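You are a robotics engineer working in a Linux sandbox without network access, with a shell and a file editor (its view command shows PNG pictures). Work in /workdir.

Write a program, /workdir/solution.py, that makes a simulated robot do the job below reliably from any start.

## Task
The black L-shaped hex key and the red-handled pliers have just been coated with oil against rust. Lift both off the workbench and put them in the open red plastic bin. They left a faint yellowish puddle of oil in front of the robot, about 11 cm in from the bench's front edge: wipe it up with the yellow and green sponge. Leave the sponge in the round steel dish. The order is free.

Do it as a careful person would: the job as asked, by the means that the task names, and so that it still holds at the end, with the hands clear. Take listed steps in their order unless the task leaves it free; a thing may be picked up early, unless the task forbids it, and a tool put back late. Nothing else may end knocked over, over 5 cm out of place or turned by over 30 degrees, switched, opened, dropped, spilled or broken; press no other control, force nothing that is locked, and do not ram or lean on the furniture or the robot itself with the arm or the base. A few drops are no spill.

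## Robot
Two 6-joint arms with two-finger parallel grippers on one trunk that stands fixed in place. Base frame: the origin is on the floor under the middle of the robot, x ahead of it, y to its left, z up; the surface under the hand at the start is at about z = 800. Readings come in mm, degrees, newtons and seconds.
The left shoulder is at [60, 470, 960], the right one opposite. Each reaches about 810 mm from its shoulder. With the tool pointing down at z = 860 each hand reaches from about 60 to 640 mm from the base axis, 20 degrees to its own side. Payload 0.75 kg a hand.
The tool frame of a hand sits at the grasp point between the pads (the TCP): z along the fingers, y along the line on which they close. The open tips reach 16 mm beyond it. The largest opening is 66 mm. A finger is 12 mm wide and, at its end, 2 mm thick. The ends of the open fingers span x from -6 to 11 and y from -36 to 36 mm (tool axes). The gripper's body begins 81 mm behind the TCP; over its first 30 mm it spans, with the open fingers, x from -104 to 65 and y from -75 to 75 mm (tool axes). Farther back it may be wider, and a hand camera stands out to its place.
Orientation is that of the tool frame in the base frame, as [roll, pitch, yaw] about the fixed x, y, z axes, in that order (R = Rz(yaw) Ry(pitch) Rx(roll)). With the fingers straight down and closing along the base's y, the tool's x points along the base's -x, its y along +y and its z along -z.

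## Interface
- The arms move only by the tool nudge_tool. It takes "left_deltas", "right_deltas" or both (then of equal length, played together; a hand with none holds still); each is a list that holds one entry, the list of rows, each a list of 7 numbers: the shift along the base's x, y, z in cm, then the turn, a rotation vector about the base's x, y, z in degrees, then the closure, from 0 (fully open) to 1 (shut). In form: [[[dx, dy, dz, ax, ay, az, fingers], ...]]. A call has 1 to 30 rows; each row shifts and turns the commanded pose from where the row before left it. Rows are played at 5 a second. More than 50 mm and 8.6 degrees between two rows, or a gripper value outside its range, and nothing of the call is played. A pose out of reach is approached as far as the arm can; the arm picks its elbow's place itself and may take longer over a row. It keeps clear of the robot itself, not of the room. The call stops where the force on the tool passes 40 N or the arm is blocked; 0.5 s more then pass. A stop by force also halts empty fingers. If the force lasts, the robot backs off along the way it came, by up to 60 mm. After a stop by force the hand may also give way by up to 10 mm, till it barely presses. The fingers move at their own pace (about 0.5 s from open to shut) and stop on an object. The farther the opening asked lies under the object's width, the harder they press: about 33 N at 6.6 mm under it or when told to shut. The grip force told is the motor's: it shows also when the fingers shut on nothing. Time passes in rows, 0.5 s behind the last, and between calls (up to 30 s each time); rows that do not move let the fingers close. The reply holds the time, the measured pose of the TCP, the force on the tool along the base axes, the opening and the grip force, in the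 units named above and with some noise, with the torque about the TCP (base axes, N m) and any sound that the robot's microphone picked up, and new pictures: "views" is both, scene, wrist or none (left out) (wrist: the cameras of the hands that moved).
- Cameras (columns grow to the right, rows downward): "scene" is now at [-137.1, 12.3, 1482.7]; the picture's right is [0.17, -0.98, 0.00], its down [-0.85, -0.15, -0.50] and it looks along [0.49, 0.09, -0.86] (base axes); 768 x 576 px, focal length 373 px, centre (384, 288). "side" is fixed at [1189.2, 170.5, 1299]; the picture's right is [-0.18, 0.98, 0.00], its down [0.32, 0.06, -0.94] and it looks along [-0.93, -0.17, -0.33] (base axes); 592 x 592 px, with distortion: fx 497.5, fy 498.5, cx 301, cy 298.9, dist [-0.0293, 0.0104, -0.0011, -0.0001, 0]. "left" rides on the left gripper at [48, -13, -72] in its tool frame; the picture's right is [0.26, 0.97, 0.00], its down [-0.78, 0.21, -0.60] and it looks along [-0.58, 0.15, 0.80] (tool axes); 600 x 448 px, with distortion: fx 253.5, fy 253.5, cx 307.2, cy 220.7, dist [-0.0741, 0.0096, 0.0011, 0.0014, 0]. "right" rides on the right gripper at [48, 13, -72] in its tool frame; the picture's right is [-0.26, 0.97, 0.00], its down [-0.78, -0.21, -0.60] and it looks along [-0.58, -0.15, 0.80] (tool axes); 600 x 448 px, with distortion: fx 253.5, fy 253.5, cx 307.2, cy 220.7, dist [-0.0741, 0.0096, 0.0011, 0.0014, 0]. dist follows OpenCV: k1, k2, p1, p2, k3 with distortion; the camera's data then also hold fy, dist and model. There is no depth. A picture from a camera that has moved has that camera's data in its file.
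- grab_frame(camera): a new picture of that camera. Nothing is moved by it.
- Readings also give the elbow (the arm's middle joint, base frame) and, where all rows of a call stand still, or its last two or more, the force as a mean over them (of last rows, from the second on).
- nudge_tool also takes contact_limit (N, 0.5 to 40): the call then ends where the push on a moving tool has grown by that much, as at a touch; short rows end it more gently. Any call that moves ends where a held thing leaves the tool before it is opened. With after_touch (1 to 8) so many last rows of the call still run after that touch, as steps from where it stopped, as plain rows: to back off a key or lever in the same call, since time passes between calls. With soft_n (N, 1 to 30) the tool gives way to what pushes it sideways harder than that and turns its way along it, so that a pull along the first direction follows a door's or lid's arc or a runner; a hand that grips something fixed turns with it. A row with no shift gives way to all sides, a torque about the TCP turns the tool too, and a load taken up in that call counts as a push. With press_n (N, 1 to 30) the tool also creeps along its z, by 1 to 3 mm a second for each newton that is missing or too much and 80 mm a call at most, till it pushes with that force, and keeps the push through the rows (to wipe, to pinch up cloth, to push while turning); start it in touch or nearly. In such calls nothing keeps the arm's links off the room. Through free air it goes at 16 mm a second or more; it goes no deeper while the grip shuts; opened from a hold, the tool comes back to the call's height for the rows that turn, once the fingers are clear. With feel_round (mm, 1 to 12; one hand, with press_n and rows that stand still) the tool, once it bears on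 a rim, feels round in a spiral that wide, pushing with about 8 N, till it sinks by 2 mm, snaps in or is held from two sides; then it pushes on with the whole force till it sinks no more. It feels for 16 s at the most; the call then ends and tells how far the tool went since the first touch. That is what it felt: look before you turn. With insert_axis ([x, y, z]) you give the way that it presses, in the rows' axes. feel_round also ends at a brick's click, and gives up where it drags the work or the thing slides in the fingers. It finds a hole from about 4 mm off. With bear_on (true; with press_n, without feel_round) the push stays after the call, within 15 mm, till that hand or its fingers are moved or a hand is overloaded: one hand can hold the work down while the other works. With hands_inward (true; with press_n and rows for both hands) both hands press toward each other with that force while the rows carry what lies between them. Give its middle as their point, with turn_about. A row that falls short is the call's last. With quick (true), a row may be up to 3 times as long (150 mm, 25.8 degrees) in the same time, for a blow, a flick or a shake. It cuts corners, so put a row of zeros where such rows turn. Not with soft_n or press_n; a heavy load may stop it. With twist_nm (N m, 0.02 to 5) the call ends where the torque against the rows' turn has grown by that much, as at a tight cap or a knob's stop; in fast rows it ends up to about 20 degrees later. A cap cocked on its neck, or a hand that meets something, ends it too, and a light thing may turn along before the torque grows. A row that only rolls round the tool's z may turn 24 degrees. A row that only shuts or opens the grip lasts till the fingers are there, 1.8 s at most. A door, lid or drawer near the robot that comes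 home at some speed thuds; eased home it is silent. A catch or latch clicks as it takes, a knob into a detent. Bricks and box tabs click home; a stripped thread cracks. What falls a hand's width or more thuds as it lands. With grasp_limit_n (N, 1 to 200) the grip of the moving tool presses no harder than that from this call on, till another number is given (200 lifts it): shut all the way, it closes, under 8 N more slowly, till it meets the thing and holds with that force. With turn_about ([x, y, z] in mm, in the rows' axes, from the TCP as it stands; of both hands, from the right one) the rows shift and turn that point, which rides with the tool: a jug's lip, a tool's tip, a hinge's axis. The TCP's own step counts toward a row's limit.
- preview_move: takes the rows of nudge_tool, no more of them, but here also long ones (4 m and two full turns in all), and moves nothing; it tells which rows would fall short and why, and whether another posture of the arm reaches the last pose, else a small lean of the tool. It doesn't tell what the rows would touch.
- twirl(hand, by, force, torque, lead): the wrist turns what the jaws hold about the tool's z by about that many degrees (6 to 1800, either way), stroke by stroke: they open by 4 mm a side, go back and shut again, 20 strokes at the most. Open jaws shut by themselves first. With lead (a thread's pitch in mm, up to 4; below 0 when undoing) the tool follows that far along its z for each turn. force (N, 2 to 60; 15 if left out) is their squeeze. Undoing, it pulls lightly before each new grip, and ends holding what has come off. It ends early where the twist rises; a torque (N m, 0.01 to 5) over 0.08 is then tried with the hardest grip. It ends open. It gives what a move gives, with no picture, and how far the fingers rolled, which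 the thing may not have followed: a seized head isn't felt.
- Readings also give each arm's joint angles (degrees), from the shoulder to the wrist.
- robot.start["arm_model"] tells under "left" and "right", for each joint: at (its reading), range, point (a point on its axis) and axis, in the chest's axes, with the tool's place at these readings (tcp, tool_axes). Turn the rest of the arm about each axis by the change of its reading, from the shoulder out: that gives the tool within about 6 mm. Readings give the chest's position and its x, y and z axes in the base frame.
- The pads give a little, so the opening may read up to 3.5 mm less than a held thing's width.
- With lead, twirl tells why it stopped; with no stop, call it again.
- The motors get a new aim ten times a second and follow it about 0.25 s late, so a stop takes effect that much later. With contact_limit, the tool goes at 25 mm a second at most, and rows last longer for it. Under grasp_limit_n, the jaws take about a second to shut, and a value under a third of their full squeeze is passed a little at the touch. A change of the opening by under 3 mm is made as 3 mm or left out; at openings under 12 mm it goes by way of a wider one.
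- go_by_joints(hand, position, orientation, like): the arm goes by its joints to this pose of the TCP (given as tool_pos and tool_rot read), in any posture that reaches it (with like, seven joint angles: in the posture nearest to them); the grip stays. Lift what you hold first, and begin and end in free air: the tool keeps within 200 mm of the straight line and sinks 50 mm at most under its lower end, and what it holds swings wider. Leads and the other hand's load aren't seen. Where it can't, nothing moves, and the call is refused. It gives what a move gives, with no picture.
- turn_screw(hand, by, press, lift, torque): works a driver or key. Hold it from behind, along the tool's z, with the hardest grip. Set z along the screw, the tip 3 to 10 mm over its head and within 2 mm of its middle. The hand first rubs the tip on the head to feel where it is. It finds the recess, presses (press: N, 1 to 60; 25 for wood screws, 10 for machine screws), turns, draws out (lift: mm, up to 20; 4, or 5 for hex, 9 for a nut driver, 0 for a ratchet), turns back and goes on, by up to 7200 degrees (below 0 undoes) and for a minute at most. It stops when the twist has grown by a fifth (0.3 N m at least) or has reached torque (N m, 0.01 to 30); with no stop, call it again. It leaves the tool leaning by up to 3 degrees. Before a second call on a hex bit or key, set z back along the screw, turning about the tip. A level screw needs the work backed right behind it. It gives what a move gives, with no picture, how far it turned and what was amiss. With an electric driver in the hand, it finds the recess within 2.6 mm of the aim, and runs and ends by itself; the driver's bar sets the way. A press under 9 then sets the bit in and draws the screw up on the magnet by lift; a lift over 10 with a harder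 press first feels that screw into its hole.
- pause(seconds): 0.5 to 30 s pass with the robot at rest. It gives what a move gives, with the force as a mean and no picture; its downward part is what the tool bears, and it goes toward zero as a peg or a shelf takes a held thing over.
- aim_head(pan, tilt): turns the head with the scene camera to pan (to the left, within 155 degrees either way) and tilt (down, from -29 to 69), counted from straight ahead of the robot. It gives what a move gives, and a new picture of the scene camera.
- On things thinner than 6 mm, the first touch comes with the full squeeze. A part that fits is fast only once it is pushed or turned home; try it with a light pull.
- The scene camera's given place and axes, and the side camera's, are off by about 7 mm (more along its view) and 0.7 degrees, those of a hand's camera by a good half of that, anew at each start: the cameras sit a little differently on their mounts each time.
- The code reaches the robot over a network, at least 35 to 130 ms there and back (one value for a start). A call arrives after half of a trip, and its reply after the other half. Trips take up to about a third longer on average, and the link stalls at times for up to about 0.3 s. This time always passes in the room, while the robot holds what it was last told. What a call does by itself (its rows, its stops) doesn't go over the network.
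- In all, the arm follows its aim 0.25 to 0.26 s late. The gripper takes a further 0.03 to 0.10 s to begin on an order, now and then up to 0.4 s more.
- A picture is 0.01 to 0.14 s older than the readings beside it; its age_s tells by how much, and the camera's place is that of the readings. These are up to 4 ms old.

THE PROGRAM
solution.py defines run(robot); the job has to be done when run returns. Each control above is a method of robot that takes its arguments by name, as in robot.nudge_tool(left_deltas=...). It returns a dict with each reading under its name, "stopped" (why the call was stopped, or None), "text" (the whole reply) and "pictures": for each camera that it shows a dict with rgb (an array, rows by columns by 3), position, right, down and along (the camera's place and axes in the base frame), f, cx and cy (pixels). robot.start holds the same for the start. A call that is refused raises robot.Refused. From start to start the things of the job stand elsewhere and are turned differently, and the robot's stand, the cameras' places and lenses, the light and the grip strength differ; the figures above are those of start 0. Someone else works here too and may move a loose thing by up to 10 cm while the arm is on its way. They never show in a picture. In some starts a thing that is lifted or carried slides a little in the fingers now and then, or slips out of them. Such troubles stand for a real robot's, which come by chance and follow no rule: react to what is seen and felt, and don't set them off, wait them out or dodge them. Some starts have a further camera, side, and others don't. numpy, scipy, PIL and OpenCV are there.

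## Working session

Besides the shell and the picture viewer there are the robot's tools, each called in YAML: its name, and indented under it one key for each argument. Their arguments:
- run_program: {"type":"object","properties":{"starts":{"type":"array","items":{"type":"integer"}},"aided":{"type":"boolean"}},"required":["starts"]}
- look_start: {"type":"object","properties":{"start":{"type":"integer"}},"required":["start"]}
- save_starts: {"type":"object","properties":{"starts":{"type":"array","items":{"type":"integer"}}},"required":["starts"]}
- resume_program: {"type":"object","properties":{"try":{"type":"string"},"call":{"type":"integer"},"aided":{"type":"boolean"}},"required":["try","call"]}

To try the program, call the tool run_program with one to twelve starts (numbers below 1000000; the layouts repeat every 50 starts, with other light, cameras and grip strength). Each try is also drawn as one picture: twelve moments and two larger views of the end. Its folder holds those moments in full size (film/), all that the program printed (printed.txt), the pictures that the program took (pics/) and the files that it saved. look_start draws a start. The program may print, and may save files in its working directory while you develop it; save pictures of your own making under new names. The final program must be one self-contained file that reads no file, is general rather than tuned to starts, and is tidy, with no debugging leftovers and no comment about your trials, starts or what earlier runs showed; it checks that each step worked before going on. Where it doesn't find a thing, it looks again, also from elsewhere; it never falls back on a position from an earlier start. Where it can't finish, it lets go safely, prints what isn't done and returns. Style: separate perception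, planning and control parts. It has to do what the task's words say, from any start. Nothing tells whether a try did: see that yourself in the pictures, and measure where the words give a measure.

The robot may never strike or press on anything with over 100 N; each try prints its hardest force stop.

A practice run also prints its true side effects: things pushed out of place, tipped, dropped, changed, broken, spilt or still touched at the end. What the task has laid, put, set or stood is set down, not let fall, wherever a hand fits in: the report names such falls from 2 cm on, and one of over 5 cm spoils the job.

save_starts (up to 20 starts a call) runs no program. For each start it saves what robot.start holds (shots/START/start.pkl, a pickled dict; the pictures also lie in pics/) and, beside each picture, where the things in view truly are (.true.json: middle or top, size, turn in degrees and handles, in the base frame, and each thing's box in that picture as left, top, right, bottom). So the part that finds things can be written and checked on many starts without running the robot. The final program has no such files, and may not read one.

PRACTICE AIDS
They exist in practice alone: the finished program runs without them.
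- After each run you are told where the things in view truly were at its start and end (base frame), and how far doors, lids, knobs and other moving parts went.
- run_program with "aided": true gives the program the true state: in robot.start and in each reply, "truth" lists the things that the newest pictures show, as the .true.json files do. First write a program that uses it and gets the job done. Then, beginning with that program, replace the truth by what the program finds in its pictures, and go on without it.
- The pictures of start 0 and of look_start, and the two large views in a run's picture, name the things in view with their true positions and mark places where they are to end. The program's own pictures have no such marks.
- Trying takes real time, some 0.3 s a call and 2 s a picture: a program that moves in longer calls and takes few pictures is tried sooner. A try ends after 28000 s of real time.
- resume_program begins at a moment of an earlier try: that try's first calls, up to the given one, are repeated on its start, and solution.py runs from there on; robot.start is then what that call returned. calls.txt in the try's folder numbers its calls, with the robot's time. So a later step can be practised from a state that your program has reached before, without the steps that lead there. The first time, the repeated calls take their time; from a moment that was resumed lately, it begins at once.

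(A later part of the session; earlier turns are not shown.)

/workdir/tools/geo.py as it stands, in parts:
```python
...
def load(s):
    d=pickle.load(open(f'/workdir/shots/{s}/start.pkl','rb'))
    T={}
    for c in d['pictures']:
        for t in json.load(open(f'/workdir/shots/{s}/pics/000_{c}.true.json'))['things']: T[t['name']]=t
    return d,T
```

```bash
cd /workdir && ls -la . src tools runs && cat src/a_models.py
```

```text
.:
total 40
drwxr-xr-x  9 agent agent 4096 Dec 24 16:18 .
drwxr-xr-x 22 root  root  4096 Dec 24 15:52 ..
drwxr-xr-x  2 agent agent 4096 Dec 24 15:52 pics
drwxr-xr-x  4 agent agent 4096 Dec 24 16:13 runs
drwxr-xr-x 32 agent agent 4096 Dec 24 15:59 shots
-rw-r--r--  1 agent agent  854 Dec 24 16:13 solution.py
drwxr-xr-x  2 agent agent 4096 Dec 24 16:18 src
drwxr-xr-x  3 agent agent 4096 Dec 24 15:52 start0
drwxr-xr-x  2 agent agent 4096 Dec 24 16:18 tools
drwxr-xr-x  2 agent agent 4096 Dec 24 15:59 view

runs:
total 16
drwxr-xr-x 4 agent agent 4096 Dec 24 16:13 .
drwxr-xr-x 9 agent agent 4096 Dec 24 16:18 ..
drwxr-xr-x 4 agent agent 4096 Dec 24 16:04 003_start0
drwxr-xr-x 4 agent agent 4096 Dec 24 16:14 004_start0

src:
total 36
drwxr-xr-x 2 agent agent  4096 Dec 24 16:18 .
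drwxr-xr-x 9 agent agent  4096 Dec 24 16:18 ..
-rw-r--r-- 1 agent agent  8700 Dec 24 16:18 a_models.py
-rw-r--r-- 1 agent agent 15349 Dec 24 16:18 b_perception.py

tools:
total 52
drwxr-xr-x 2 agent agent 4096 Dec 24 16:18 .
drwxr-xr-x 9 agent agent 4096 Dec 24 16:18 ..
-rw-r--r-- 1 agent agent 1012 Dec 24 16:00 geo.py
-rw-r--r-- 1 agent agent 1199 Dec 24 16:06 kin.py
-rw-r--r-- 1 agent agent  770 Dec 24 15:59 mont.py
-rw-r--r-- 1 agent agent 4660 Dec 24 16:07 reg.py
-rw-r--r-- 1 agent agent 1397 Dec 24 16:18 t_find.py
-rw-r--r-- 1 agent agent 1157 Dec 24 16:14 t_hand.py
-rw-r--r-- 1 agent agent 1210 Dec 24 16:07 t_reg.py
-rw-r--r-- 1 agent agent 2181 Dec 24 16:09 t_shape.py
-rw-r--r-- 1 agent agent 1106 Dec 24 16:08 t_tip.py
-rw-r--r-- 1 agent agent 3084 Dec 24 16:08 t_tip2.py
"""Put the oiled hex key and pliers in the bin, wipe up the oil, leave the sponge in the dish.

Lengths are in mm and angles in radians. The working frame is the base frame as the head
camera sees it: every hand picture is registered to the wood grain in the head's picture,
which tells where the hand really is.

Parts: models (shapes), perception, planning, control, and the job itself.
"""
from dataclasses import dataclass
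from functools import cached_property, lru_cache
from itertools import product

import cv2
import numpy as np
from scipy.ndimage import map_coordinates
from scipy.optimize import least_squares, minimize
from scipy.spatial import ConvexHull
from scipy.spatial.transform import Rotation

DEG = np.pi / 180


# ======================================================================================
# Models: the bench, the things and the hand
# ======================================================================================

BENCH = 800.0
ZONE_MIDDLE, ZONE_HALF = (450.0, 0.0), (250.0, 560.0)   # where things are looked for


def spin(angle):
    c, s = np.cos(angle), np.sin(angle)
    return np.array([[c, -s], [s, c]])


def wrap(angle):
    return (angle + np.pi) % (2 * np.pi) - np.pi


def turned(rotvec):
    return Rotation.from_rotvec(rotvec).as_matrix()


def span(low, high, step):
    return np.linspace(low, high, int(np.ceil(abs(high - low) / step)) + 1)


def corners(xs, ys, zs):
    return np.array(list(product(xs, ys, zs)), float)


def to_strokes(points, strokes):
    """Signed distance from 2-D points to round-ended strokes (start, end, radius)."""
    distances = []
    for start, end, radius in strokes:
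        way = np.subtract(end, start)
        along = np.clip((points - start) @ way / (way @ way), 0, 1)
        distances.append(np.linalg.norm(points - start - along[..., None] * way, axis=-1) - radius)
    return np.min(distances, axis=0)


def to_rectangle(points, half, rounding=0.0):
    out = np.abs(points) - np.array(half) + rounding
    return np.linalg.norm(np.maximum(out, 0), axis=-1) + np.minimum(out.max(-1), 0) - rounding


def both_sides(strokes):
    return strokes + [((a[0], -a[1]), (b[0], -b[1]), r) for a, b, r in strokes]


PLIERS_GRIPS = both_sides([((-98, 20.5), (-68, 21), 6.3), ((-68, 21), (-40, 19.5), 6.3),
                           ((-40, 19.5), (-7, 14.5), 6.8)])
PLIERS_STEEL = both_sides([((0, 13), (18, 7), 3.5), ((24, 4), (52, 4), 8), ((52, 3), (68, 0), 5)])
KEY_ARMS = [((0, 0), (106, 0), 4.2), ((0, 0), (0, 33), 4.2)]
DISH_RADIUS, DISH_FLOOR_RADIUS = 75.0, 61.0
SPONGE_HALF = (45.0, 30.0)
BIN_HALF, BIN_WALL, BIN_HEIGHT, BIN_LIP, BIN_LIP_HALF = (117.5, 74.5), 4.0, 125.0, 68.0, 62.0
FLOOR = 3.0   # of the bin and of the dish


@dataclass(frozen=True)
class Kind:
    """A kind of thing, in its own frame, and the flat mark by which it is recognised."""
    name: str
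    outline: object          # signed distance to its footprint
    height: float
    radius: float
    colour: str
    mark: object             # signed distance to the part that has this colour
    mark_height: float
    rim: float = 6.0         # width of the band round the mark that must not have the colour
    symmetry: float = 2 * np.pi
    handed: bool = False
    hollow: float = np.inf   # deeper than this inside, the mark may be covered


KEY = Kind("hex key", lambda p: to_strokes(p, KEY_ARMS), 9, 112, "thin dark",
           lambda p: to_strokes(p, KEY_ARMS), 4.5, handed=True)
PLIERS = Kind("pliers", lambda p: to_strokes(p, PLIERS_GRIPS + PLIERS_STEEL), 17, 108, "red",
              lambda p: to_strokes(p, PLIERS_GRIPS), 8)
SPONGE = Kind("sponge", lambda p: to_rectangle(p, SPONGE_HALF, 6), 32, 55, "green",
              lambda p: to_rectangle(p, SPONGE_HALF, 6), 31, symmetry=np.pi)
DISH = Kind("dish", lambda p: np.linalg.norm(p, axis=-1) - DISH_RADIUS, 42, 76, "steel",
            lambda p: np.linalg.norm(p, axis=-1) - DISH_RADIUS + 1, 42, rim=10, symmetry=0, hollow=20)
BIN = Kind("bin", lambda p: to_rectangle(p, BIN_HALF), BIN_HEIGHT, 140, "red", None, 0)


@dataclass(frozen=True)
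class Thing:
    """A thing where it was seen; side is -1 for the hex key lying on its other face."""
    kind: Kind
    x: float
    y: float
    yaw: float
    side: int = 1
    match: float = 1.0       # how well its visible part fits, up to 1
    visible: float = 1.0     # share of it that was in view

    @property
    def xy(self):
        return np.array([self.x, self.y])

    def world(self, local):
        return (np.asarray(local, float) * [1, self.side]) @ spin(self.yaw).T + self.xy

    def local(self, points):
        return ((np.asarray(points)[..., :2] - self.xy) @ spin(self.yaw)) * [1, self.side]

    def distance(self, points):
        return self.kind.outline(self.local(points))

    def shift_from(self, other):
        """The farthest that any part of the thing lies from where it does in other."""
        turn = self.kind.symmetry
        angle = abs((self.yaw - other.yaw + turn / 2) % turn - turn / 2) if turn else 0.0
        flipped = 60.0 * (self.side != other.side)
        return np.linalg.norm(self.xy - other.xy) + angle * self.kind.radius + flipped


@lru_cache(None)
def footprint(kind, step=7.0):
    """Points along the edge of a thing's footprint."""
    axis = span(-kind.radius, kind.radius, 1.0)
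    points = np.stack(np.meshgrid(axis, axis), -1).reshape(-1, 2)
    edge = points[np.abs(kind.outline(points)) < 0.6]
    return edge[np.unique(np.round(edge / step), axis=0, return_index=True)[1]]


def bin_faces():
    """The bin's floor and walls as quadrilaterals; its low end is at +x."""
    (a, b), top, lip, gap = np.array(BIN_HALF) - 1, BIN_HEIGHT, BIN_LIP, BIN_LIP_HALF
    c, d = a - 3, b - 2
    faces = [[(-c, -d, 0), (c, -d, 0), (c, d, 0), (-c, d, 0)],
             [(-c, -d, 0), (-c, d, 0), (-a, b, top), (-a, -b, top)],
             [(c, -d, 0), (c, d, 0), (a, b, lip), (a, -b, lip)]]
    for s in (-1, 1):
        faces += [[(-c, s * d, 0), (c, s * d, 0), (a, s * b, top), (-a, s * b, top)],
                  [(a, s * gap, lip), (a, s * b, lip), (a, s * b, top), (a, s * gap, top)]]
    return np.array(faces, float)


MAX_OPENING = 66.0
TIP = np.array([4.0, 0.0, 16.0])   # between the fingertips, in the tool frame
WRIST = 199.7                      # from the wrist joint to the TCP
TOOL_DOWN = np.diag([-1.0, 1.0, -1.0])
# Cross-sections of a finger: z, least x, greatest x, thickness.
FINGER = [(16, -1, 9, 2), (-10, -10, 16, 11), (-35, -19, 23, 23), (-52, -25, 30, 27), (-77, -19, 22, 27)]
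# Outline of the left hand's open fingertips as its camera sees them; the right is its mirror image.
TIP_OUTLINE = np.array([[(11.5, -43.0, 0.6), (9.2, -33.3, 16), (-0.6, -33.2, 16), (-2.0, -33, -21.7)],
                        [(11.5, 44.5, -5.9), (8.4, 33.0, 16), (-0.9, 32.7, 16), (-5.1, 33, -2.5)]])


def finger_parts(opening):
    parts = []
    for s in (-1, 1):
        rings = [corners((x0, x1), (s * opening / 2, s * (opening / 2 + t)), (z,)) for z, x0, x1, t in FINGER]
        parts += [np.vstack(pair) for pair in zip(rings, rings[1:])]
    return parts


def body_parts(sign):
    """Rail, plate, motor, the two camera housings and the wrist, as convex point sets."""
    return [corners((-18, 18), (-76, 76), (-100, -77)),
            np.vstack([corners((-32, 32), (-30, 30), (-101, -97)), corners((-18, 18), (-76, 76), (-101,))]),
            corners((-64, 20), (-16, 16), (-135, -114)),
            corners((20, 65), (-27 * sign, -2 * sign), (-96, -71)),
            np.vstack([corners((x,), (-23, 23), (z,))
                       for x, z in ((-107, -96), (-119, -122), (-75, -141), (-62, -116))]),
            corners((-34, 34), (-34, 34), (-235, -140))]


def skin(part, step=8.0):
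    """Points all over the surface of a convex part."""
    points = []
    for a, b, c in part[ConvexHull(part).simplices]:
        n = int(max(np.linalg.norm(a - b), np.linalg.norm(b - c), np.linalg.norm(c - a)) / step * 2) + 1
        points += [a + (b - a) * i / n + (c - a) * j / n for i in range(n + 1) for j in range(n + 1 - i)]
    points = np.vstack([part, points])
    keep = np.unique(np.round(points / step), axis=0, return_index=True)[1]
    return np.vstack([part, points[keep]])


@lru_cache(None)
def hand_points(sign, opening):
    """Points on the side of the hand that faces the bench, measured from between the tips."""
    points = [skin(part) for part in finger_parts(opening)]
    for part in body_parts(sign):
        surface = skin(part)
        points += [part, surface[surface[:, 2] > part[:, 2].max() - 26]]
    points = np.vstack(points) - TIP
    return points[np.unique(np.round(points / 5), axis=0, return_index=True)[1]]
```

```bash
cd /workdir && cat src/b_perception.py
```

```text
# ======================================================================================
# Perception
# ======================================================================================

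class Grid:
    """A raster on the bench; rows run along x and columns along y."""

    def __init__(self, middle, half, step):
        half = np.broadcast_to(half, 2)
        self.step = step
        self.origin = np.array(middle[:2], float) - half
        self.shape = tuple(int(2 * h / step) + 1 for h in half)

    def xy(self, index):
        return self.origin + np.asarray(index) * self.step

    def index(self, xy):
        return (np.asarray(xy)[..., :2] - self.origin) / self.step

    @cached_property
    def points(self):
        return self.xy(np.moveaxis(np.indices(self.shape), 0, -1))


def at_height(xy, height):
    return np.concatenate([xy, np.full(xy.shape[:-1] + (1,), BENCH + height)], -1)


def ramp(value, zero, one):
    return np.clip((value - zero) / (one - zero), 0, 1)


def disc(radius):
    size = 2 * int(round(radius)) + 1
    return cv2.getStructuringElement(cv2.MORPH_ELLIPSE, (size, size))


def blur(image, sigma):
    return cv2.GaussianBlur(image.astype(np.float32), (0, 0), sigma)


def masked_blur(image, mask, sigma):
    return blur(image * mask, sigma) / (blur(mask, sigma) + 1e-4)


def climb(score, start, steps, tolerance=0.02):
    """The nearest maximum of score."""
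    start, steps = np.array(start, float), np.array(steps, float)
    simplex = np.vstack([np.zeros(len(start)), np.eye(len(start))])
    found = minimize(lambda x: -score(start + x * steps), simplex[0], method="Nelder-Mead",
                     options={"initial_simplex": simplex, "xatol": tolerance, "fatol": 1e-3})
    return start + found.x * steps


class View:
    """A picture with its camera. Tones are log(R/G), log(B/G) and log(G), less the wood's."""

    def __init__(self, picture, wood_tone=None):
        self.rgb = np.ascontiguousarray(picture["rgb"])
        self.position = np.array(picture["position"], float)
        axes = np.array([picture["right"], picture["down"], picture["along"]]).T
        self.axes = Rotation.from_matrix(axes).as_matrix()
        self.focal = np.array([picture["f"], picture.get("fy", picture["f"])])
        self.centre = np.array([picture["cx"], picture["cy"]])
        self.distortion = picture.get("dist")
        self.clear = np.ones(self.rgb.shape[:2], np.float32)
        red, green, blue = np.moveaxis(np.log(blur(self.rgb, 0.6) + 4), -1, 0)
        tones = np.dstack([red - green, blue - green, green])
        self.wood_tone = self._wood_tone(tones, wood_tone)
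        self.tones = tones - self.wood_tone

    def _wood_tone(self, tones, earlier):
        grid = Grid(ZONE_MIDDLE, (170, 500), 4)
        samples = self.from_above(tones, grid, 0)[self.from_above(self.clear, grid, 0) > 0.99]
        tone = np.array([0.11, -0.38, 4.8], np.float32) if earlier is None else earlier
        windows = [(0.25, 0.22, 1.1), (0.1, 0.12, 0.6)] if earlier is None else [(0.08, 0.1, 0.6)]
        for window in windows:
            alike = samples[np.all(np.abs(samples - tone) < window, axis=1)]
            if len(alike) > 300:
                tone = np.median(alike, axis=0)
        return tone

    def project(self, points):
        seen = (points - self.position) @ self.axes
        x, y = np.moveaxis(np.clip(seen[..., :2] / np.maximum(seen[..., 2:], 1e-3), -2, 2), -1, 0)
        if self.distortion is not None:
            k1, k2, p1, p2, k3 = self.distortion
            r2 = x * x + y * y
            gain = 1 + r2 * (k1 + r2 * (k2 + r2 * k3))
            x, y = (x * gain + 2 * p1 * x * y + p2 * (r2 + 2 * x * x),
                    y * gain + p1 * (r2 + 2 * y * y) + 2 * p2 * x * y)
        return np.stack([x, y], -1) * self.focal + self.centre

    def from_above(self, image, grid, height):
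        """The image resampled on a level plane; zero outside the picture."""
        pixels = self.project(at_height(grid.points, height)).astype(np.float32)
        return cv2.remap(image, pixels[..., 0], pixels[..., 1], cv2.INTER_LINEAR)

    def sample(self, image, points):
        return map_coordinates(image, np.moveaxis(self.project(points), -1, 0)[::-1], order=1)

    def hide(self, parts, margin):
        """Marks what these convex parts cover as not in view."""
        covered = np.zeros(self.clear.shape, np.uint8)
        for part in parts:
            cv2.fillConvexPoly(covered, cv2.convexHull(self.project(part).round().astype(np.int32)), 1)
        self.clear[cv2.dilate(covered, disc(margin)) > 0] = 0

    @cached_property
    def colours(self):
        """For each colour, how surely each pixel has it."""
        u, v, light = np.moveaxis(self.tones, -1, 0)
        red, green = ramp(u, 0.14, 0.34), ramp(u, -0.2, -0.42) * ramp(v, 0.35, 0.25)
        grey = ramp(v, 0.08, 0.2) * ramp(np.abs(u + 0.1), 0.25, 0.15)
        wood = (np.abs(u) < 0.11) & (v < 0.13) & (v > -0.25) & (light > -0.85) & (light < 0.45)
        dark = np.maximum(ramp(light, -0.3, -0.9), grey * ramp(light, 0.1, -0.2))
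        return {"red": red, "green": green, "steel": grey, "wood": wood.astype(np.float32),
                "yellow": ramp(v, -0.25, -0.45) * (1 - red), "dark": dark * (1 - red) * (1 - green)}


# ---- where a hand's camera is --------------------------------------------------------

def wood_grain(view, grid, finest):
    """The bench's grain from above, at even contrast, and where it shows."""
    wood = cv2.morphologyEx(view.colours["wood"], cv2.MORPH_CLOSE, np.ones((2, 2), np.uint8))
    shows = view.from_above(cv2.erode(wood, np.ones((5, 5), np.uint8)) * view.clear, grid, 0) > 0.99
    light = view.from_above(view.tones[..., 2], grid, 0)
    grain = (masked_blur(light, shows, finest / grid.step) - masked_blur(light, shows, 9 / grid.step)) * shows
    contrast = np.sqrt(masked_blur(grain * grain, shows, 20 / grid.step)) + 0.01
    return np.clip(grain / contrast, -2, 2).astype(np.float32), shows.astype(np.float32)


def match_patches(grain, shows, reference, reference_shows, reach, size=26):
    """For patches of grain: their places, their places in the reference, and the likeness."""
    padded, matches = np.pad(reference, reach), []
    for i, j in product(*(range(0, n - size, size // 2) for n in grain.shape)):
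        patch, mask = grain[i:i + size, j:j + size], shows[i:i + size, j:j + size]
        if mask.mean() < 0.5 or reference_shows[i:i + size, j:j + size].mean() < 0.5:
            continue
        area = padded[i:i + size + 2 * reach, j:j + size + 2 * reach]
        energy = np.maximum(cv2.matchTemplate(area * area, mask, cv2.TM_CCORR), 0.2 * size * size)
        like = cv2.matchTemplate(area, patch, cv2.TM_CCORR) / np.sqrt((patch * patch).sum() * energy + 1e-6)
        u, v = np.unravel_index(like.argmax(), like.shape)
        if like[u, v] > 0.3 and 0 < u < 2 * reach and 0 < v < 2 * reach:
            fine = [(a - c) / (2 * (a - 2 * b + c) - 1e-9) for a, b, c in (like[u - 1:u + 2, v], like[u, v - 1:v + 2])]
            place = np.argwhere(mask).mean(0) + (i, j)
            matches.append([*place, *(place + (u - reach, v - reach) + fine), like[u, v]])
    matches = np.array(matches).reshape(-1, 5)
    return matches[:, :2], matches[:, 2:4], matches[:, 4]


def register(view, reference, doubt, doubt_angle):
    """Corrects the view's camera so that its wood grain lies on the reference's. False if it can't."""
    position, axes = view.position, view.axes
    height = position[2] - BENCH
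    grid = Grid(position + axes[:, 2] * height * 0.6, min(300, 1.3 * height + 40), 2.0)
    known = wood_grain(reference, grid, 1.5)
    change, agree = np.zeros(6), np.zeros(0, bool)
    for reach, scales in ((2 * doubt + 2 * doubt_angle * height, (12, 6, 3)), (12, (4, 2)), (6, (1.5,))):
        here, there, likeness = match_patches(*wood_grain(view, grid, 2.2), *known, int(reach / grid.step))
        if len(here) < 10:
            agree = np.zeros(0, bool)
            break
        rays = (at_height(grid.xy(here), 0) - view.position) @ view.axes @ axes.T

        def misses(x):
            start, ways = position + x[:3], rays @ turned(x[3:]).T
            return start[:2] + ways[:, :2] * ((BENCH - start[2]) / ways[:, 2:]) - grid.xy(there)

        def residuals(x, scale):
            miss = misses(x)
            square = (miss * miss).sum(1) + 1e-9
            weight = 2 * likeness * np.sqrt(np.log1p(square / scale ** 2) / square)
            return np.r_[(miss * weight[:, None]).ravel(), x[:3] / doubt, x[3:] / doubt_angle]

        for scale in scales:
            change = least_squares(residuals, change, args=(scale,), method="lm", max_nfev=200,
                                   x_scale=[5, 5, 5, 0.03, 0.03, 0.03]).x
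        view.position, view.axes = position + change[:3], turned(change[3:]) @ axes
        agree = (np.linalg.norm(misses(change), axis=1) < 2.5) & (likeness > 0.55)
    if agree.sum() >= 14 and agree.mean() > 0.55:
        return True
    view.position, view.axes = position, axes
    return False


def camera_offset(view, tcp, tool, sign):
    """How far a hand's camera sits from its nominal place (tool axes), by the open fingertips.

    Returns the offset and how crisply the fingertips showed."""
    outline = TIP_OUTLINE * [1, sign, 1]
    share = np.linspace(0.1, 0.9, 9)[:, None]
    bright = np.log(blur(view.rgb.max(2), 0.8) + 10)

    def contrast(image, offset):
        pixels = view.project((outline - offset) @ tool.T + tcp)
        starts, ways = pixels[:, :-1, None], np.diff(pixels, axis=1)[:, :, None]
        outward = ways[..., ::-1] * [1, -1] / np.linalg.norm(ways, axis=-1, keepdims=True)
        outward *= 1.5 * sign * np.array([1, -1])[:, None, None, None]
        outer, inner = (map_coordinates(image, np.moveaxis(starts + ways * share + s * outward, -1, 0)[::-1], order=1)
                        for s in (1, -1))
        return np.clip(outer - inner, -1, 1.5).mean()

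    soft = blur(bright, 2)
    offset = max(corners(span(-9, 9, 1.5), span(-7.5, 7.5, 1.5), span(-9, 9, 3)), key=lambda o: contrast(soft, o))
    for image in (soft, bright):
        offset = climb(lambda o: contrast(image, o), offset, (1, 1, 1))
    return offset, contrast(bright, offset)


# ---- where the things are ------------------------------------------------------------

@lru_cache(None)
def template(kind, step):
    """Points in and round a thing's mark, with weights that sum to 1/2 and to -1/2."""
    axis = span(-kind.radius - kind.rim, kind.radius + kind.rim, step)
    points = np.stack(np.meshgrid(axis, axis), -1).reshape(-1, 2)
    depth = kind.mark(points)
    inside, around = (depth < 0) & (depth > -kind.hollow), (depth > 0) & (depth < kind.rim)
    weights = inside / inside.sum() / 2 - around / around.sum() / 2
    return points[inside | around], weights[inside | around]


def evidence(view, kind, grid, floor):
    """From above: 1 where the mark's colour shows, -1 where another does, 0 where nothing is seen."""
    height = floor + kind.mark_height
    clear = (view.from_above(view.clear, grid, height) > 0.99).astype(np.float32)
    if kind.colour == "thin dark":
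        dark = view.from_above(view.colours["dark"], grid, height) * clear
        has = dark - cv2.morphologyEx(dark, cv2.MORPH_OPEN, disc(9 / grid.step))
    else:
        has = view.from_above(view.colours[kind.colour], grid, height)
    return (2 * has - 1) * clear


def refine(view, thing, floor=0.0):
    """The best fit of a flat mark close to where the thing is thought to lie."""
    kind = thing.kind
    grid = Grid(thing.xy, kind.radius + 40, 1.0)
    points, weights = template(kind, 1.5)
    sharp = evidence(view, kind, grid, floor)

    def values(image, pose):
        return map_coordinates(image, grid.index(Thing(kind, *pose, thing.side).world(points)).T, order=1)

    pose = (thing.x, thing.y, thing.yaw)
    for image, step in ((blur(sharp, 2.5), 3), (blur(sharp, 0.8), 1)):
        pose = climb(lambda p: weights @ values(image, p), pose, (step, step, step * DEG), 0.05)
    seen = values(np.abs(sharp) > 0, pose) * np.abs(weights)
    match = weights @ values(sharp, pose) / max(seen.sum(), 0.05)
    return Thing(kind, *pose, thing.side, match, 2 * seen[weights > 0].sum())


def find_flat(view, kind, middle=ZONE_MIDDLE, half=ZONE_HALF, floor=0.0):
    """The best fit of a flat mark anywhere in an area."""
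    grid = Grid(middle, np.add(half, 40), 3.0)
    image = evidence(view, kind, grid, floor)
    points, weights = template(kind, 1.5)
    size = 2 * int((kind.radius + kind.rim) / grid.step + 2) + 1
    peaks = []
    yaws = np.arange(0, kind.symmetry, 5 * DEG) if kind.symmetry else [0.0]
    for yaw, side in product(yaws, (1, -1) if kind.handed else (1,)):
        kernel = np.zeros((size, size), np.float32)
        cells = np.round(Thing(kind, 0, 0, yaw, side).world(points) / grid.step).astype(int) + size // 2
        np.add.at(kernel, tuple(cells.T), weights)
        score = cv2.filter2D(image, -1, kernel, borderType=cv2.BORDER_CONSTANT)
        best = np.unravel_index(score.argmax(), score.shape)
        peaks.append((score[best], Thing(kind, *grid.xy(best), yaw, side)))
    rivals = []
    for _, thing in sorted(peaks, key=lambda peak: -peak[0]):
        if len(rivals) < 3 and all(thing.shift_from(other) > 40 for other in rivals):
            rivals.append(thing)
    return max((refine(view, thing, floor) for thing in rivals), key=lambda t: t.match * t.visible)


def bin_in_picture(view, thing):
    faces = bin_faces()
    return view.project(np.dstack([thing.world(faces[..., :2]), BENCH + faces[..., 2]]))


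def find_bin(view):
    """The bin, by its red silhouette in a picture of the head camera; None if nothing is red."""
    grid = Grid(ZONE_MIDDLE, ZONE_HALF, 4.0)
    red = view.colours["red"]
    solid = cv2.morphologyEx((view.from_above(red * view.clear, grid, 62) > 0.5).astype(np.uint8),
                             cv2.MORPH_OPEN, disc(4))
    count, _, stats, middles = cv2.connectedComponentsWithStats(solid)
    if count < 2:
        return None
    middle = grid.xy(middles[1 + stats[1:, cv2.CC_STAT_AREA].argmax()][::-1])
    origin, size, zoom = view.project(at_height(middle, 62)).round() - 130, 260, 2
    to_window = np.array([[zoom, 0, -zoom * origin[0]], [0, zoom, -zoom * origin[1]]])
    clear, has = (cv2.warpAffine(image, to_window, (size * zoom,) * 2) for image in (view.clear, red))
    signed = (2 * has - 1) * clear

    def silhouette(pose):
        mask = np.zeros(signed.shape, np.uint8)
        for face in (bin_in_picture(view, Thing(BIN, *pose)) - origin) * zoom:
            cv2.fillConvexPoly(mask, np.round(face * 16).astype(np.int32), 1, shift=4)
        return mask

    def score(pose):
        mask = silhouette(pose)
        return cv2.mean(signed, mask)[0] * cv2.countNonZero(mask) / 1e3

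    rough = [climb(score, (*middle, yaw), (15, 15, 10 * DEG), 0.15) for yaw in np.arange(0, 2 * np.pi, 45 * DEG)]
    best = max(rough, key=score)
    pose = max((climb(score, best + (0, 0, turn), (4, 4, 3 * DEG)) for turn in (0, np.pi)), key=score)
    mask = silhouette(pose) > 0
    return Thing(BIN, *pose, 1, signed[mask].sum() / max(clear[mask].sum(), 1), clear[mask].mean())


def find(view, kind):
    return find_bin(view) if kind is BIN else find_flat(view, kind)
```

```bash
cd /workdir && cat tools/geo.py tools/kin.py tools/t_find.py tools/mont.py; cat solution.py
```

```text
import numpy as np, cv2, pickle, json
def project(cam, P):
    P=np.asarray(P,float); d=P-np.asarray(cam['position'])
    z=d@np.asarray(cam['along']); x=d@np.asarray(cam['right'])/z; y=d@np.asarray(cam['down'])/z
    if cam.get('dist') is not None:
        k1,k2,p1,p2,k3=cam['dist']; r2=x*x+y*y; g=1+k1*r2+k2*r2*r2+k3*r2**3
        x,y=x*g+2*p1*x*y+p2*(r2+2*x*x), y*g+p1*(r2+2*y*y)+2*p2*x*y
    return np.stack([cam['f']*x+cam['cx'],cam.get('fy',cam['f'])*y+cam['cy']],-1)
def ortho(cam,x0,x1,y0,y1,res=1.0,z=800):
    xs=np.arange(x1,x0,-res); ys=np.arange(y1,y0,-res)
    X,Y=np.meshgrid(xs,ys,indexing='ij')
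    uv=project(cam,np.stack([X,Y,np.full_like(X,z)],-1)).astype(np.float32)
    return cv2.remap(np.ascontiguousarray(cam['rgb']),uv[...,0],uv[...,1],cv2.INTER_CUBIC)
def load(s):
    d=pickle.load(open(f'/workdir/shots/{s}/start.pkl','rb'))
    T={}
    for c in d['pictures']:
        for t in json.load(open(f'/workdir/shots/{s}/pics/000_{c}.true.json'))['things']: T[t['name']]=t
    return d,T
import numpy as np
from scipy.spatial.transform import Rotation as Rot
def rot(axis,deg): return Rot.from_rotvec(np.asarray(axis,float)*np.radians(deg)).as_matrix()
class Kin:
    def __init__(s,model,chest):
        k=[i for i,a in enumerate(model['axis']) if np.linalg.norm(a)>0.5]
        s.k=k
        s.q0=np.array(model['at'])[k]; s.rng=np.array(model['range'])[k]
        s.pt=np.array(model['point'])[k]+chest; s.ax=np.array(model['axis'])[k]; s.ax/=np.linalg.norm(s.ax,axis=1)[:,None]
        s.p0=np.array(model['tcp'])+chest; s.R0=np.array(model['tool_axes']).T
    def fk(s,q):
        R=np.eye(3);t=np.zeros(3);P=[];A=[]
        for i in range(6):
            P.append(R@s.pt[i]+t);A.append(R@s.ax[i])
            Ri=rot(s.ax[i],q[i]-s.q0[i]); t=t+R@(s.pt[i]-Ri@s.pt[i]); R=R@Ri
        return R@s.p0+t,R@s.R0,np.array(P),np.array(A)
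    def ik(s,p,R,q):
        q=np.array(q,float)
        for _ in range(20):
            p1,R1,P,A=s.fk(q)
            e=np.r_[p-p1,200*Rot.from_matrix(R@R1.T).as_rotvec()]
            J=np.r_[np.cross(A,p1-P).T,200*A.T]
            q+=np.degrees(np.linalg.solve(J.T@J+1e-2*np.eye(6),J.T@e))
            if np.abs(e).max()<1e-3: break
        return q
import sys,time
sys.path.insert(0,'tools')
from geo import load
exec(open('src/a_models.py').read()+open('src/b_perception.py').read())
np.set_printoptions(precision=1,suppress=True,linewidth=200)
print(len(hand_points(1,66)))
def robot_parts(d,h):
    R=Rotation.from_euler('xyz',d[h+'_tool_rot'],degrees=True).as_matrix(); p=np.array(d[h+'_tool_pos']); s=1 if h=='left' else -1
    cube=corners(*[(-35,35)]*3); el=np.array(d[h+'_elbow'])
    return [q@R.T+p for q in finger_parts(66)+body_parts(s)]+[np.vstack([cube+el,cube+e]) for e in (p-WRIST*R[:,2],np.array([60,470*s,960]))]
for s in range(30):
    d,T=load(s); t=time.time(); v=View(d['pictures']['scene']); v.hide(robot_parts(d,'left')+robot_parts(d,'right'),6)
    out=f'{s:2d}'
    c=T['sponge']['corners']; e=np.diff(np.array(c)[:3,:2],axis=0); e=e[np.argmax(np.linalg.norm(e,axis=1))]
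    for k,n,loc,yaw in ((BIN,'parts bin',(0,0),T['parts bin']['yaw']-90),(KEY,'hex key',(53,16.5),T['hex key']['yaw']+90),(PLIERS,'pliers',(-17,-7),T['pliers']['yaw']),(SPONGE,'sponge',(0,0),np.degrees(np.arctan2(e[1],e[0]))),(DISH,'steel parts dish',(0,0),0)):
        f=find(v,k); sym=360 if k in(BIN,KEY,PLIERS) else 180
        out+=f" |{k.name[:3]} {f.world(loc)-T[n]['centre'][:2]} {0 if k is DISH else (np.degrees(f.yaw)-yaw+sym/2)%sym-sym/2:.0f} {'' if f.side>0 else 'M'} {f.match:.2f} {f.visible:.1f}"
    print(out,round(time.time()-t,1))
import sys, cv2, numpy as np
def mont(ims, cols, out, scale=1.0, labels=None):
    h=max(i.shape[0] for i in ims); w=max(i.shape[1] for i in ims)
    rows=(len(ims)+cols-1)//cols
    M=np.zeros((rows*h,cols*w,3),np.uint8)
    for k,i in enumerate(ims):
        i=i.copy()
        if labels is not None: cv2.putText(i,str(labels[k]),(5,22),0,0.7,(0,255,255),2)
        M[k//cols*h:k//cols*h+i.shape[0],k%cols*w:k%cols*w+i.shape[1]]=i
    if scale!=1: M=cv2.resize(M,None,fx=scale,fy=scale,interpolation=cv2.INTER_AREA if scale<1 else cv2.INTER_CUBIC)
    cv2.imwrite(out,M)
if __name__=='__main__':
    out=sys.argv[1]; cols=int(sys.argv[2]); sc=float(sys.argv[3])
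    fs=sys.argv[4:]
    mont([cv2.imread(f) for f in fs],cols,out,sc,[f.split('/')[-1][:-4] for f in fs])
import numpy as np, pickle
from scipy.spatial.transform import Rotation as Rot
def run(robot):
    log=[]
    def mv(h,d,rv=(0,0,0),g=0,n=None,**k):
        d=np.array(d,float); rv=np.array(rv,float)
        n=n or max(1,int(np.ceil(max(np.linalg.norm(d)/25,np.linalg.norm(rv)/6))))
        rows=[list(d/n/10)+list(rv/n)+[g]]*n
        r=robot.nudge_tool(**{h+'_deltas':[[[float(v) for v in x] for x in rows]]},**k)
        print(r[h+'_tool_pos'],r[h+'_tool_rot'],r['stopped']); log.append(r); return r
    mv('right',(-20,-200,0))
    mv('left',(-70,-170,100),(-90,0,0))
    log.append(robot.aim_head(pan=0,tilt=40))
    mv('left',(0,0,0),(0,50,0),views='scene')
    mv('left',(0,0,0),(0,-90,0),views='scene')
    mv('left',(0,0,0),g=0.85,n=3,views='scene')
    mv('left',(0,0,0),(0,-90,0),g=0.3,views='scene')
    pickle.dump(log,open('log.pkl','wb'))
```

View /workdir/start0/pics/000_scene.png

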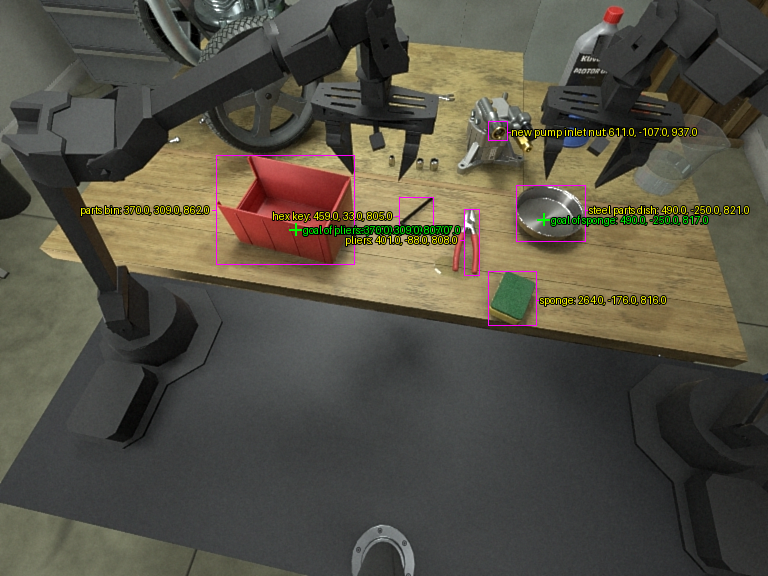

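View /workdir/start0/pics/000_side.png

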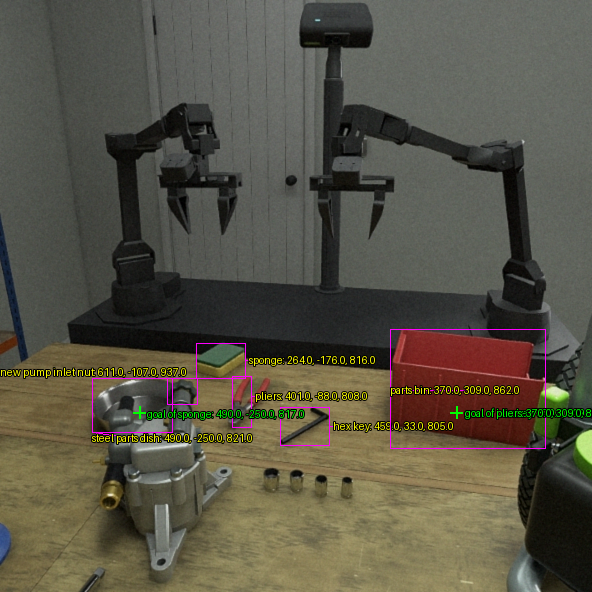

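```bash
cd /workdir && ls view runs/003_start0 runs/003_start0/pics | head -120; python3 - <<'E'
import sys
sys.path.insert(0,'tools')
from geo import load
d,T=load(0)
for k,v in T.items(): print(k,{a:b for a,b in v.items() if a!='name'})
print([k for k in d])
print(d['arm_model']['left'])
E
```

```text
runs/003_start0:
calls.txt
film
film.png
log.pkl
pics
printed.txt
solution.py

runs/003_start0/pics:
000_left.json
000_left.png
000_right.json
000_right.png
000_scene.json
000_scene.png
000_side.json
000_side.png
008_left.json
008_left.png
009_left.json
009_left.png
010_left.json
010_left.png
010_scene.json
010_scene.png
011_left.json
011_left.png
011_scene.json
011_scene.png
012_left.json
012_left.png
012_scene.json
012_scene.png
013_left.json
013_left.png
013_scene.json
013_scene.png
030_left.json
030_left.png
030_scene.json
030_scene.png
049_right.json
049_right.png
049_scene.json
049_scene.png
050_right.json
050_right.png
051_right.json
051_right.png
052_right.json
052_right.png
053_right.json
053_right.png
053_scene.json
053_scene.png
054_right.json
054_right.png
054_scene.json
054_scene.png
055_side.json
055_side.png
056_scene.json
056_scene.png

view:
a.png
b.png
hex key {'centre': [459.0, 33.0, 805.0], 'size': [41.0, 114.0, 9.0], 'yaw': -124.0, 'tilt': 0, 'foot_top_z': [800.0, 809.0], 'box': [280, 407, 329, 445]}
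parts bin {'centre': [370.0, 309.0, 862.0], 'size': [150.0, 235.0, 125.0], 'yaw': 174.0, 'tilt': 0, 'foot_top_z': [800.0, 925.0], 'handles': [[383.0, 423.0, 865.0]], 'box': [390, 329, 545, 448]}
pliers {'centre': [401.0, -88.0, 808.0], 'size': [173.0, 40.0, 16.0], 'yaw': 0.0, 'tilt': 1, 'foot_top_z': [798.0, 817.0], 'handles': [[361.0, -80.0, 807.0]], 'box': [232, 376, 251, 427]}
sponge {'centre': [264.0, -176.0, 816.0], 'corners': [[316.0, -161.0, 803.0], [231.0, -134.0, 803.0], [212.0, -191.0, 803.0], [297.0, -218.0, 829.0]], 'top_z': 832.0, 'box': [196, 343, 245, 378]}
steel parts dish {'centre': [490.0, -250.0, 821.0], 'size': [150.0, 146.0, 42.0], 'yaw': -90.0, 'tilt': 0, 'foot_top_z': [800.0, 842.0], 'box': [92, 378, 172, 432]}
new pump inlet nut {'centre': [611.0, -107.0, 937.0], 'handles': [[611.0, -107.0, 937.0]], 'moves': 'turns', 'axis': [0.94, 0.34, 0.0], 'pivot': [612.0, -107.0, 937.0], 'now': -0.0, 'shut_open': [0.0, 360.0], 'box': [167, 378, 197, 404]}
['stopped', 'text', 't', 'left_tool_pos', 'left_tool_rot', 'left_ft_force', 'left_torque', 'left_width', 'left_gripper_force', 'left_joint angles', 'left_elbow', 'right_tool_pos', 'right_tool_rot', 'right_ft_force', 'right_torque', 'right_width', 'right_gripper_force', 'right_joint angles', 'right_elbow', 'chest position', 'chest axes', 'head pan, tilt', 'pictures', 'arm_model']
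{'at': [60.2, 16.7, 0.0, 57.75, 0.09, 106.2, 60.07], 'range': [[-175.0, 175.0], [-104.0, 70.0], [0.0, 0.0], [2.0, 178.0], [-175.0, 175.0], [-105.0, 126.0], [-175.0, 175.0]], 'point': [[60.0, 470.0, -48.1], [60.0, 470.0, 0.0], [60.0, 470.0, 0.0], [131.2, 345.7, 270.2], [227.0, 178.5, 323.8], [274.8, 94.9, 350.6], [274.1, 95.8, 245.9]], 'axis': [[0.0, 0.0, -1.0], [0.8678, 0.497, 0.0], [0.0, 0.0, 0.0], [0.8678, 0.497, 0.0], [-0.4788, 0.836, -0.2681], [0.868, 0.4966, -0.0015], [0.0069, -0.0092, 0.9999]], 'slides': [False, False, False, False, False, False, False], 'tcp': [273.5, 96.7, 150.9], 'tool_axes': [[-1.0, 0.0018, 0.0061], [0.0018, 1.0, 0.0091], [-0.0061, 0.0091, -0.9999]]}
```

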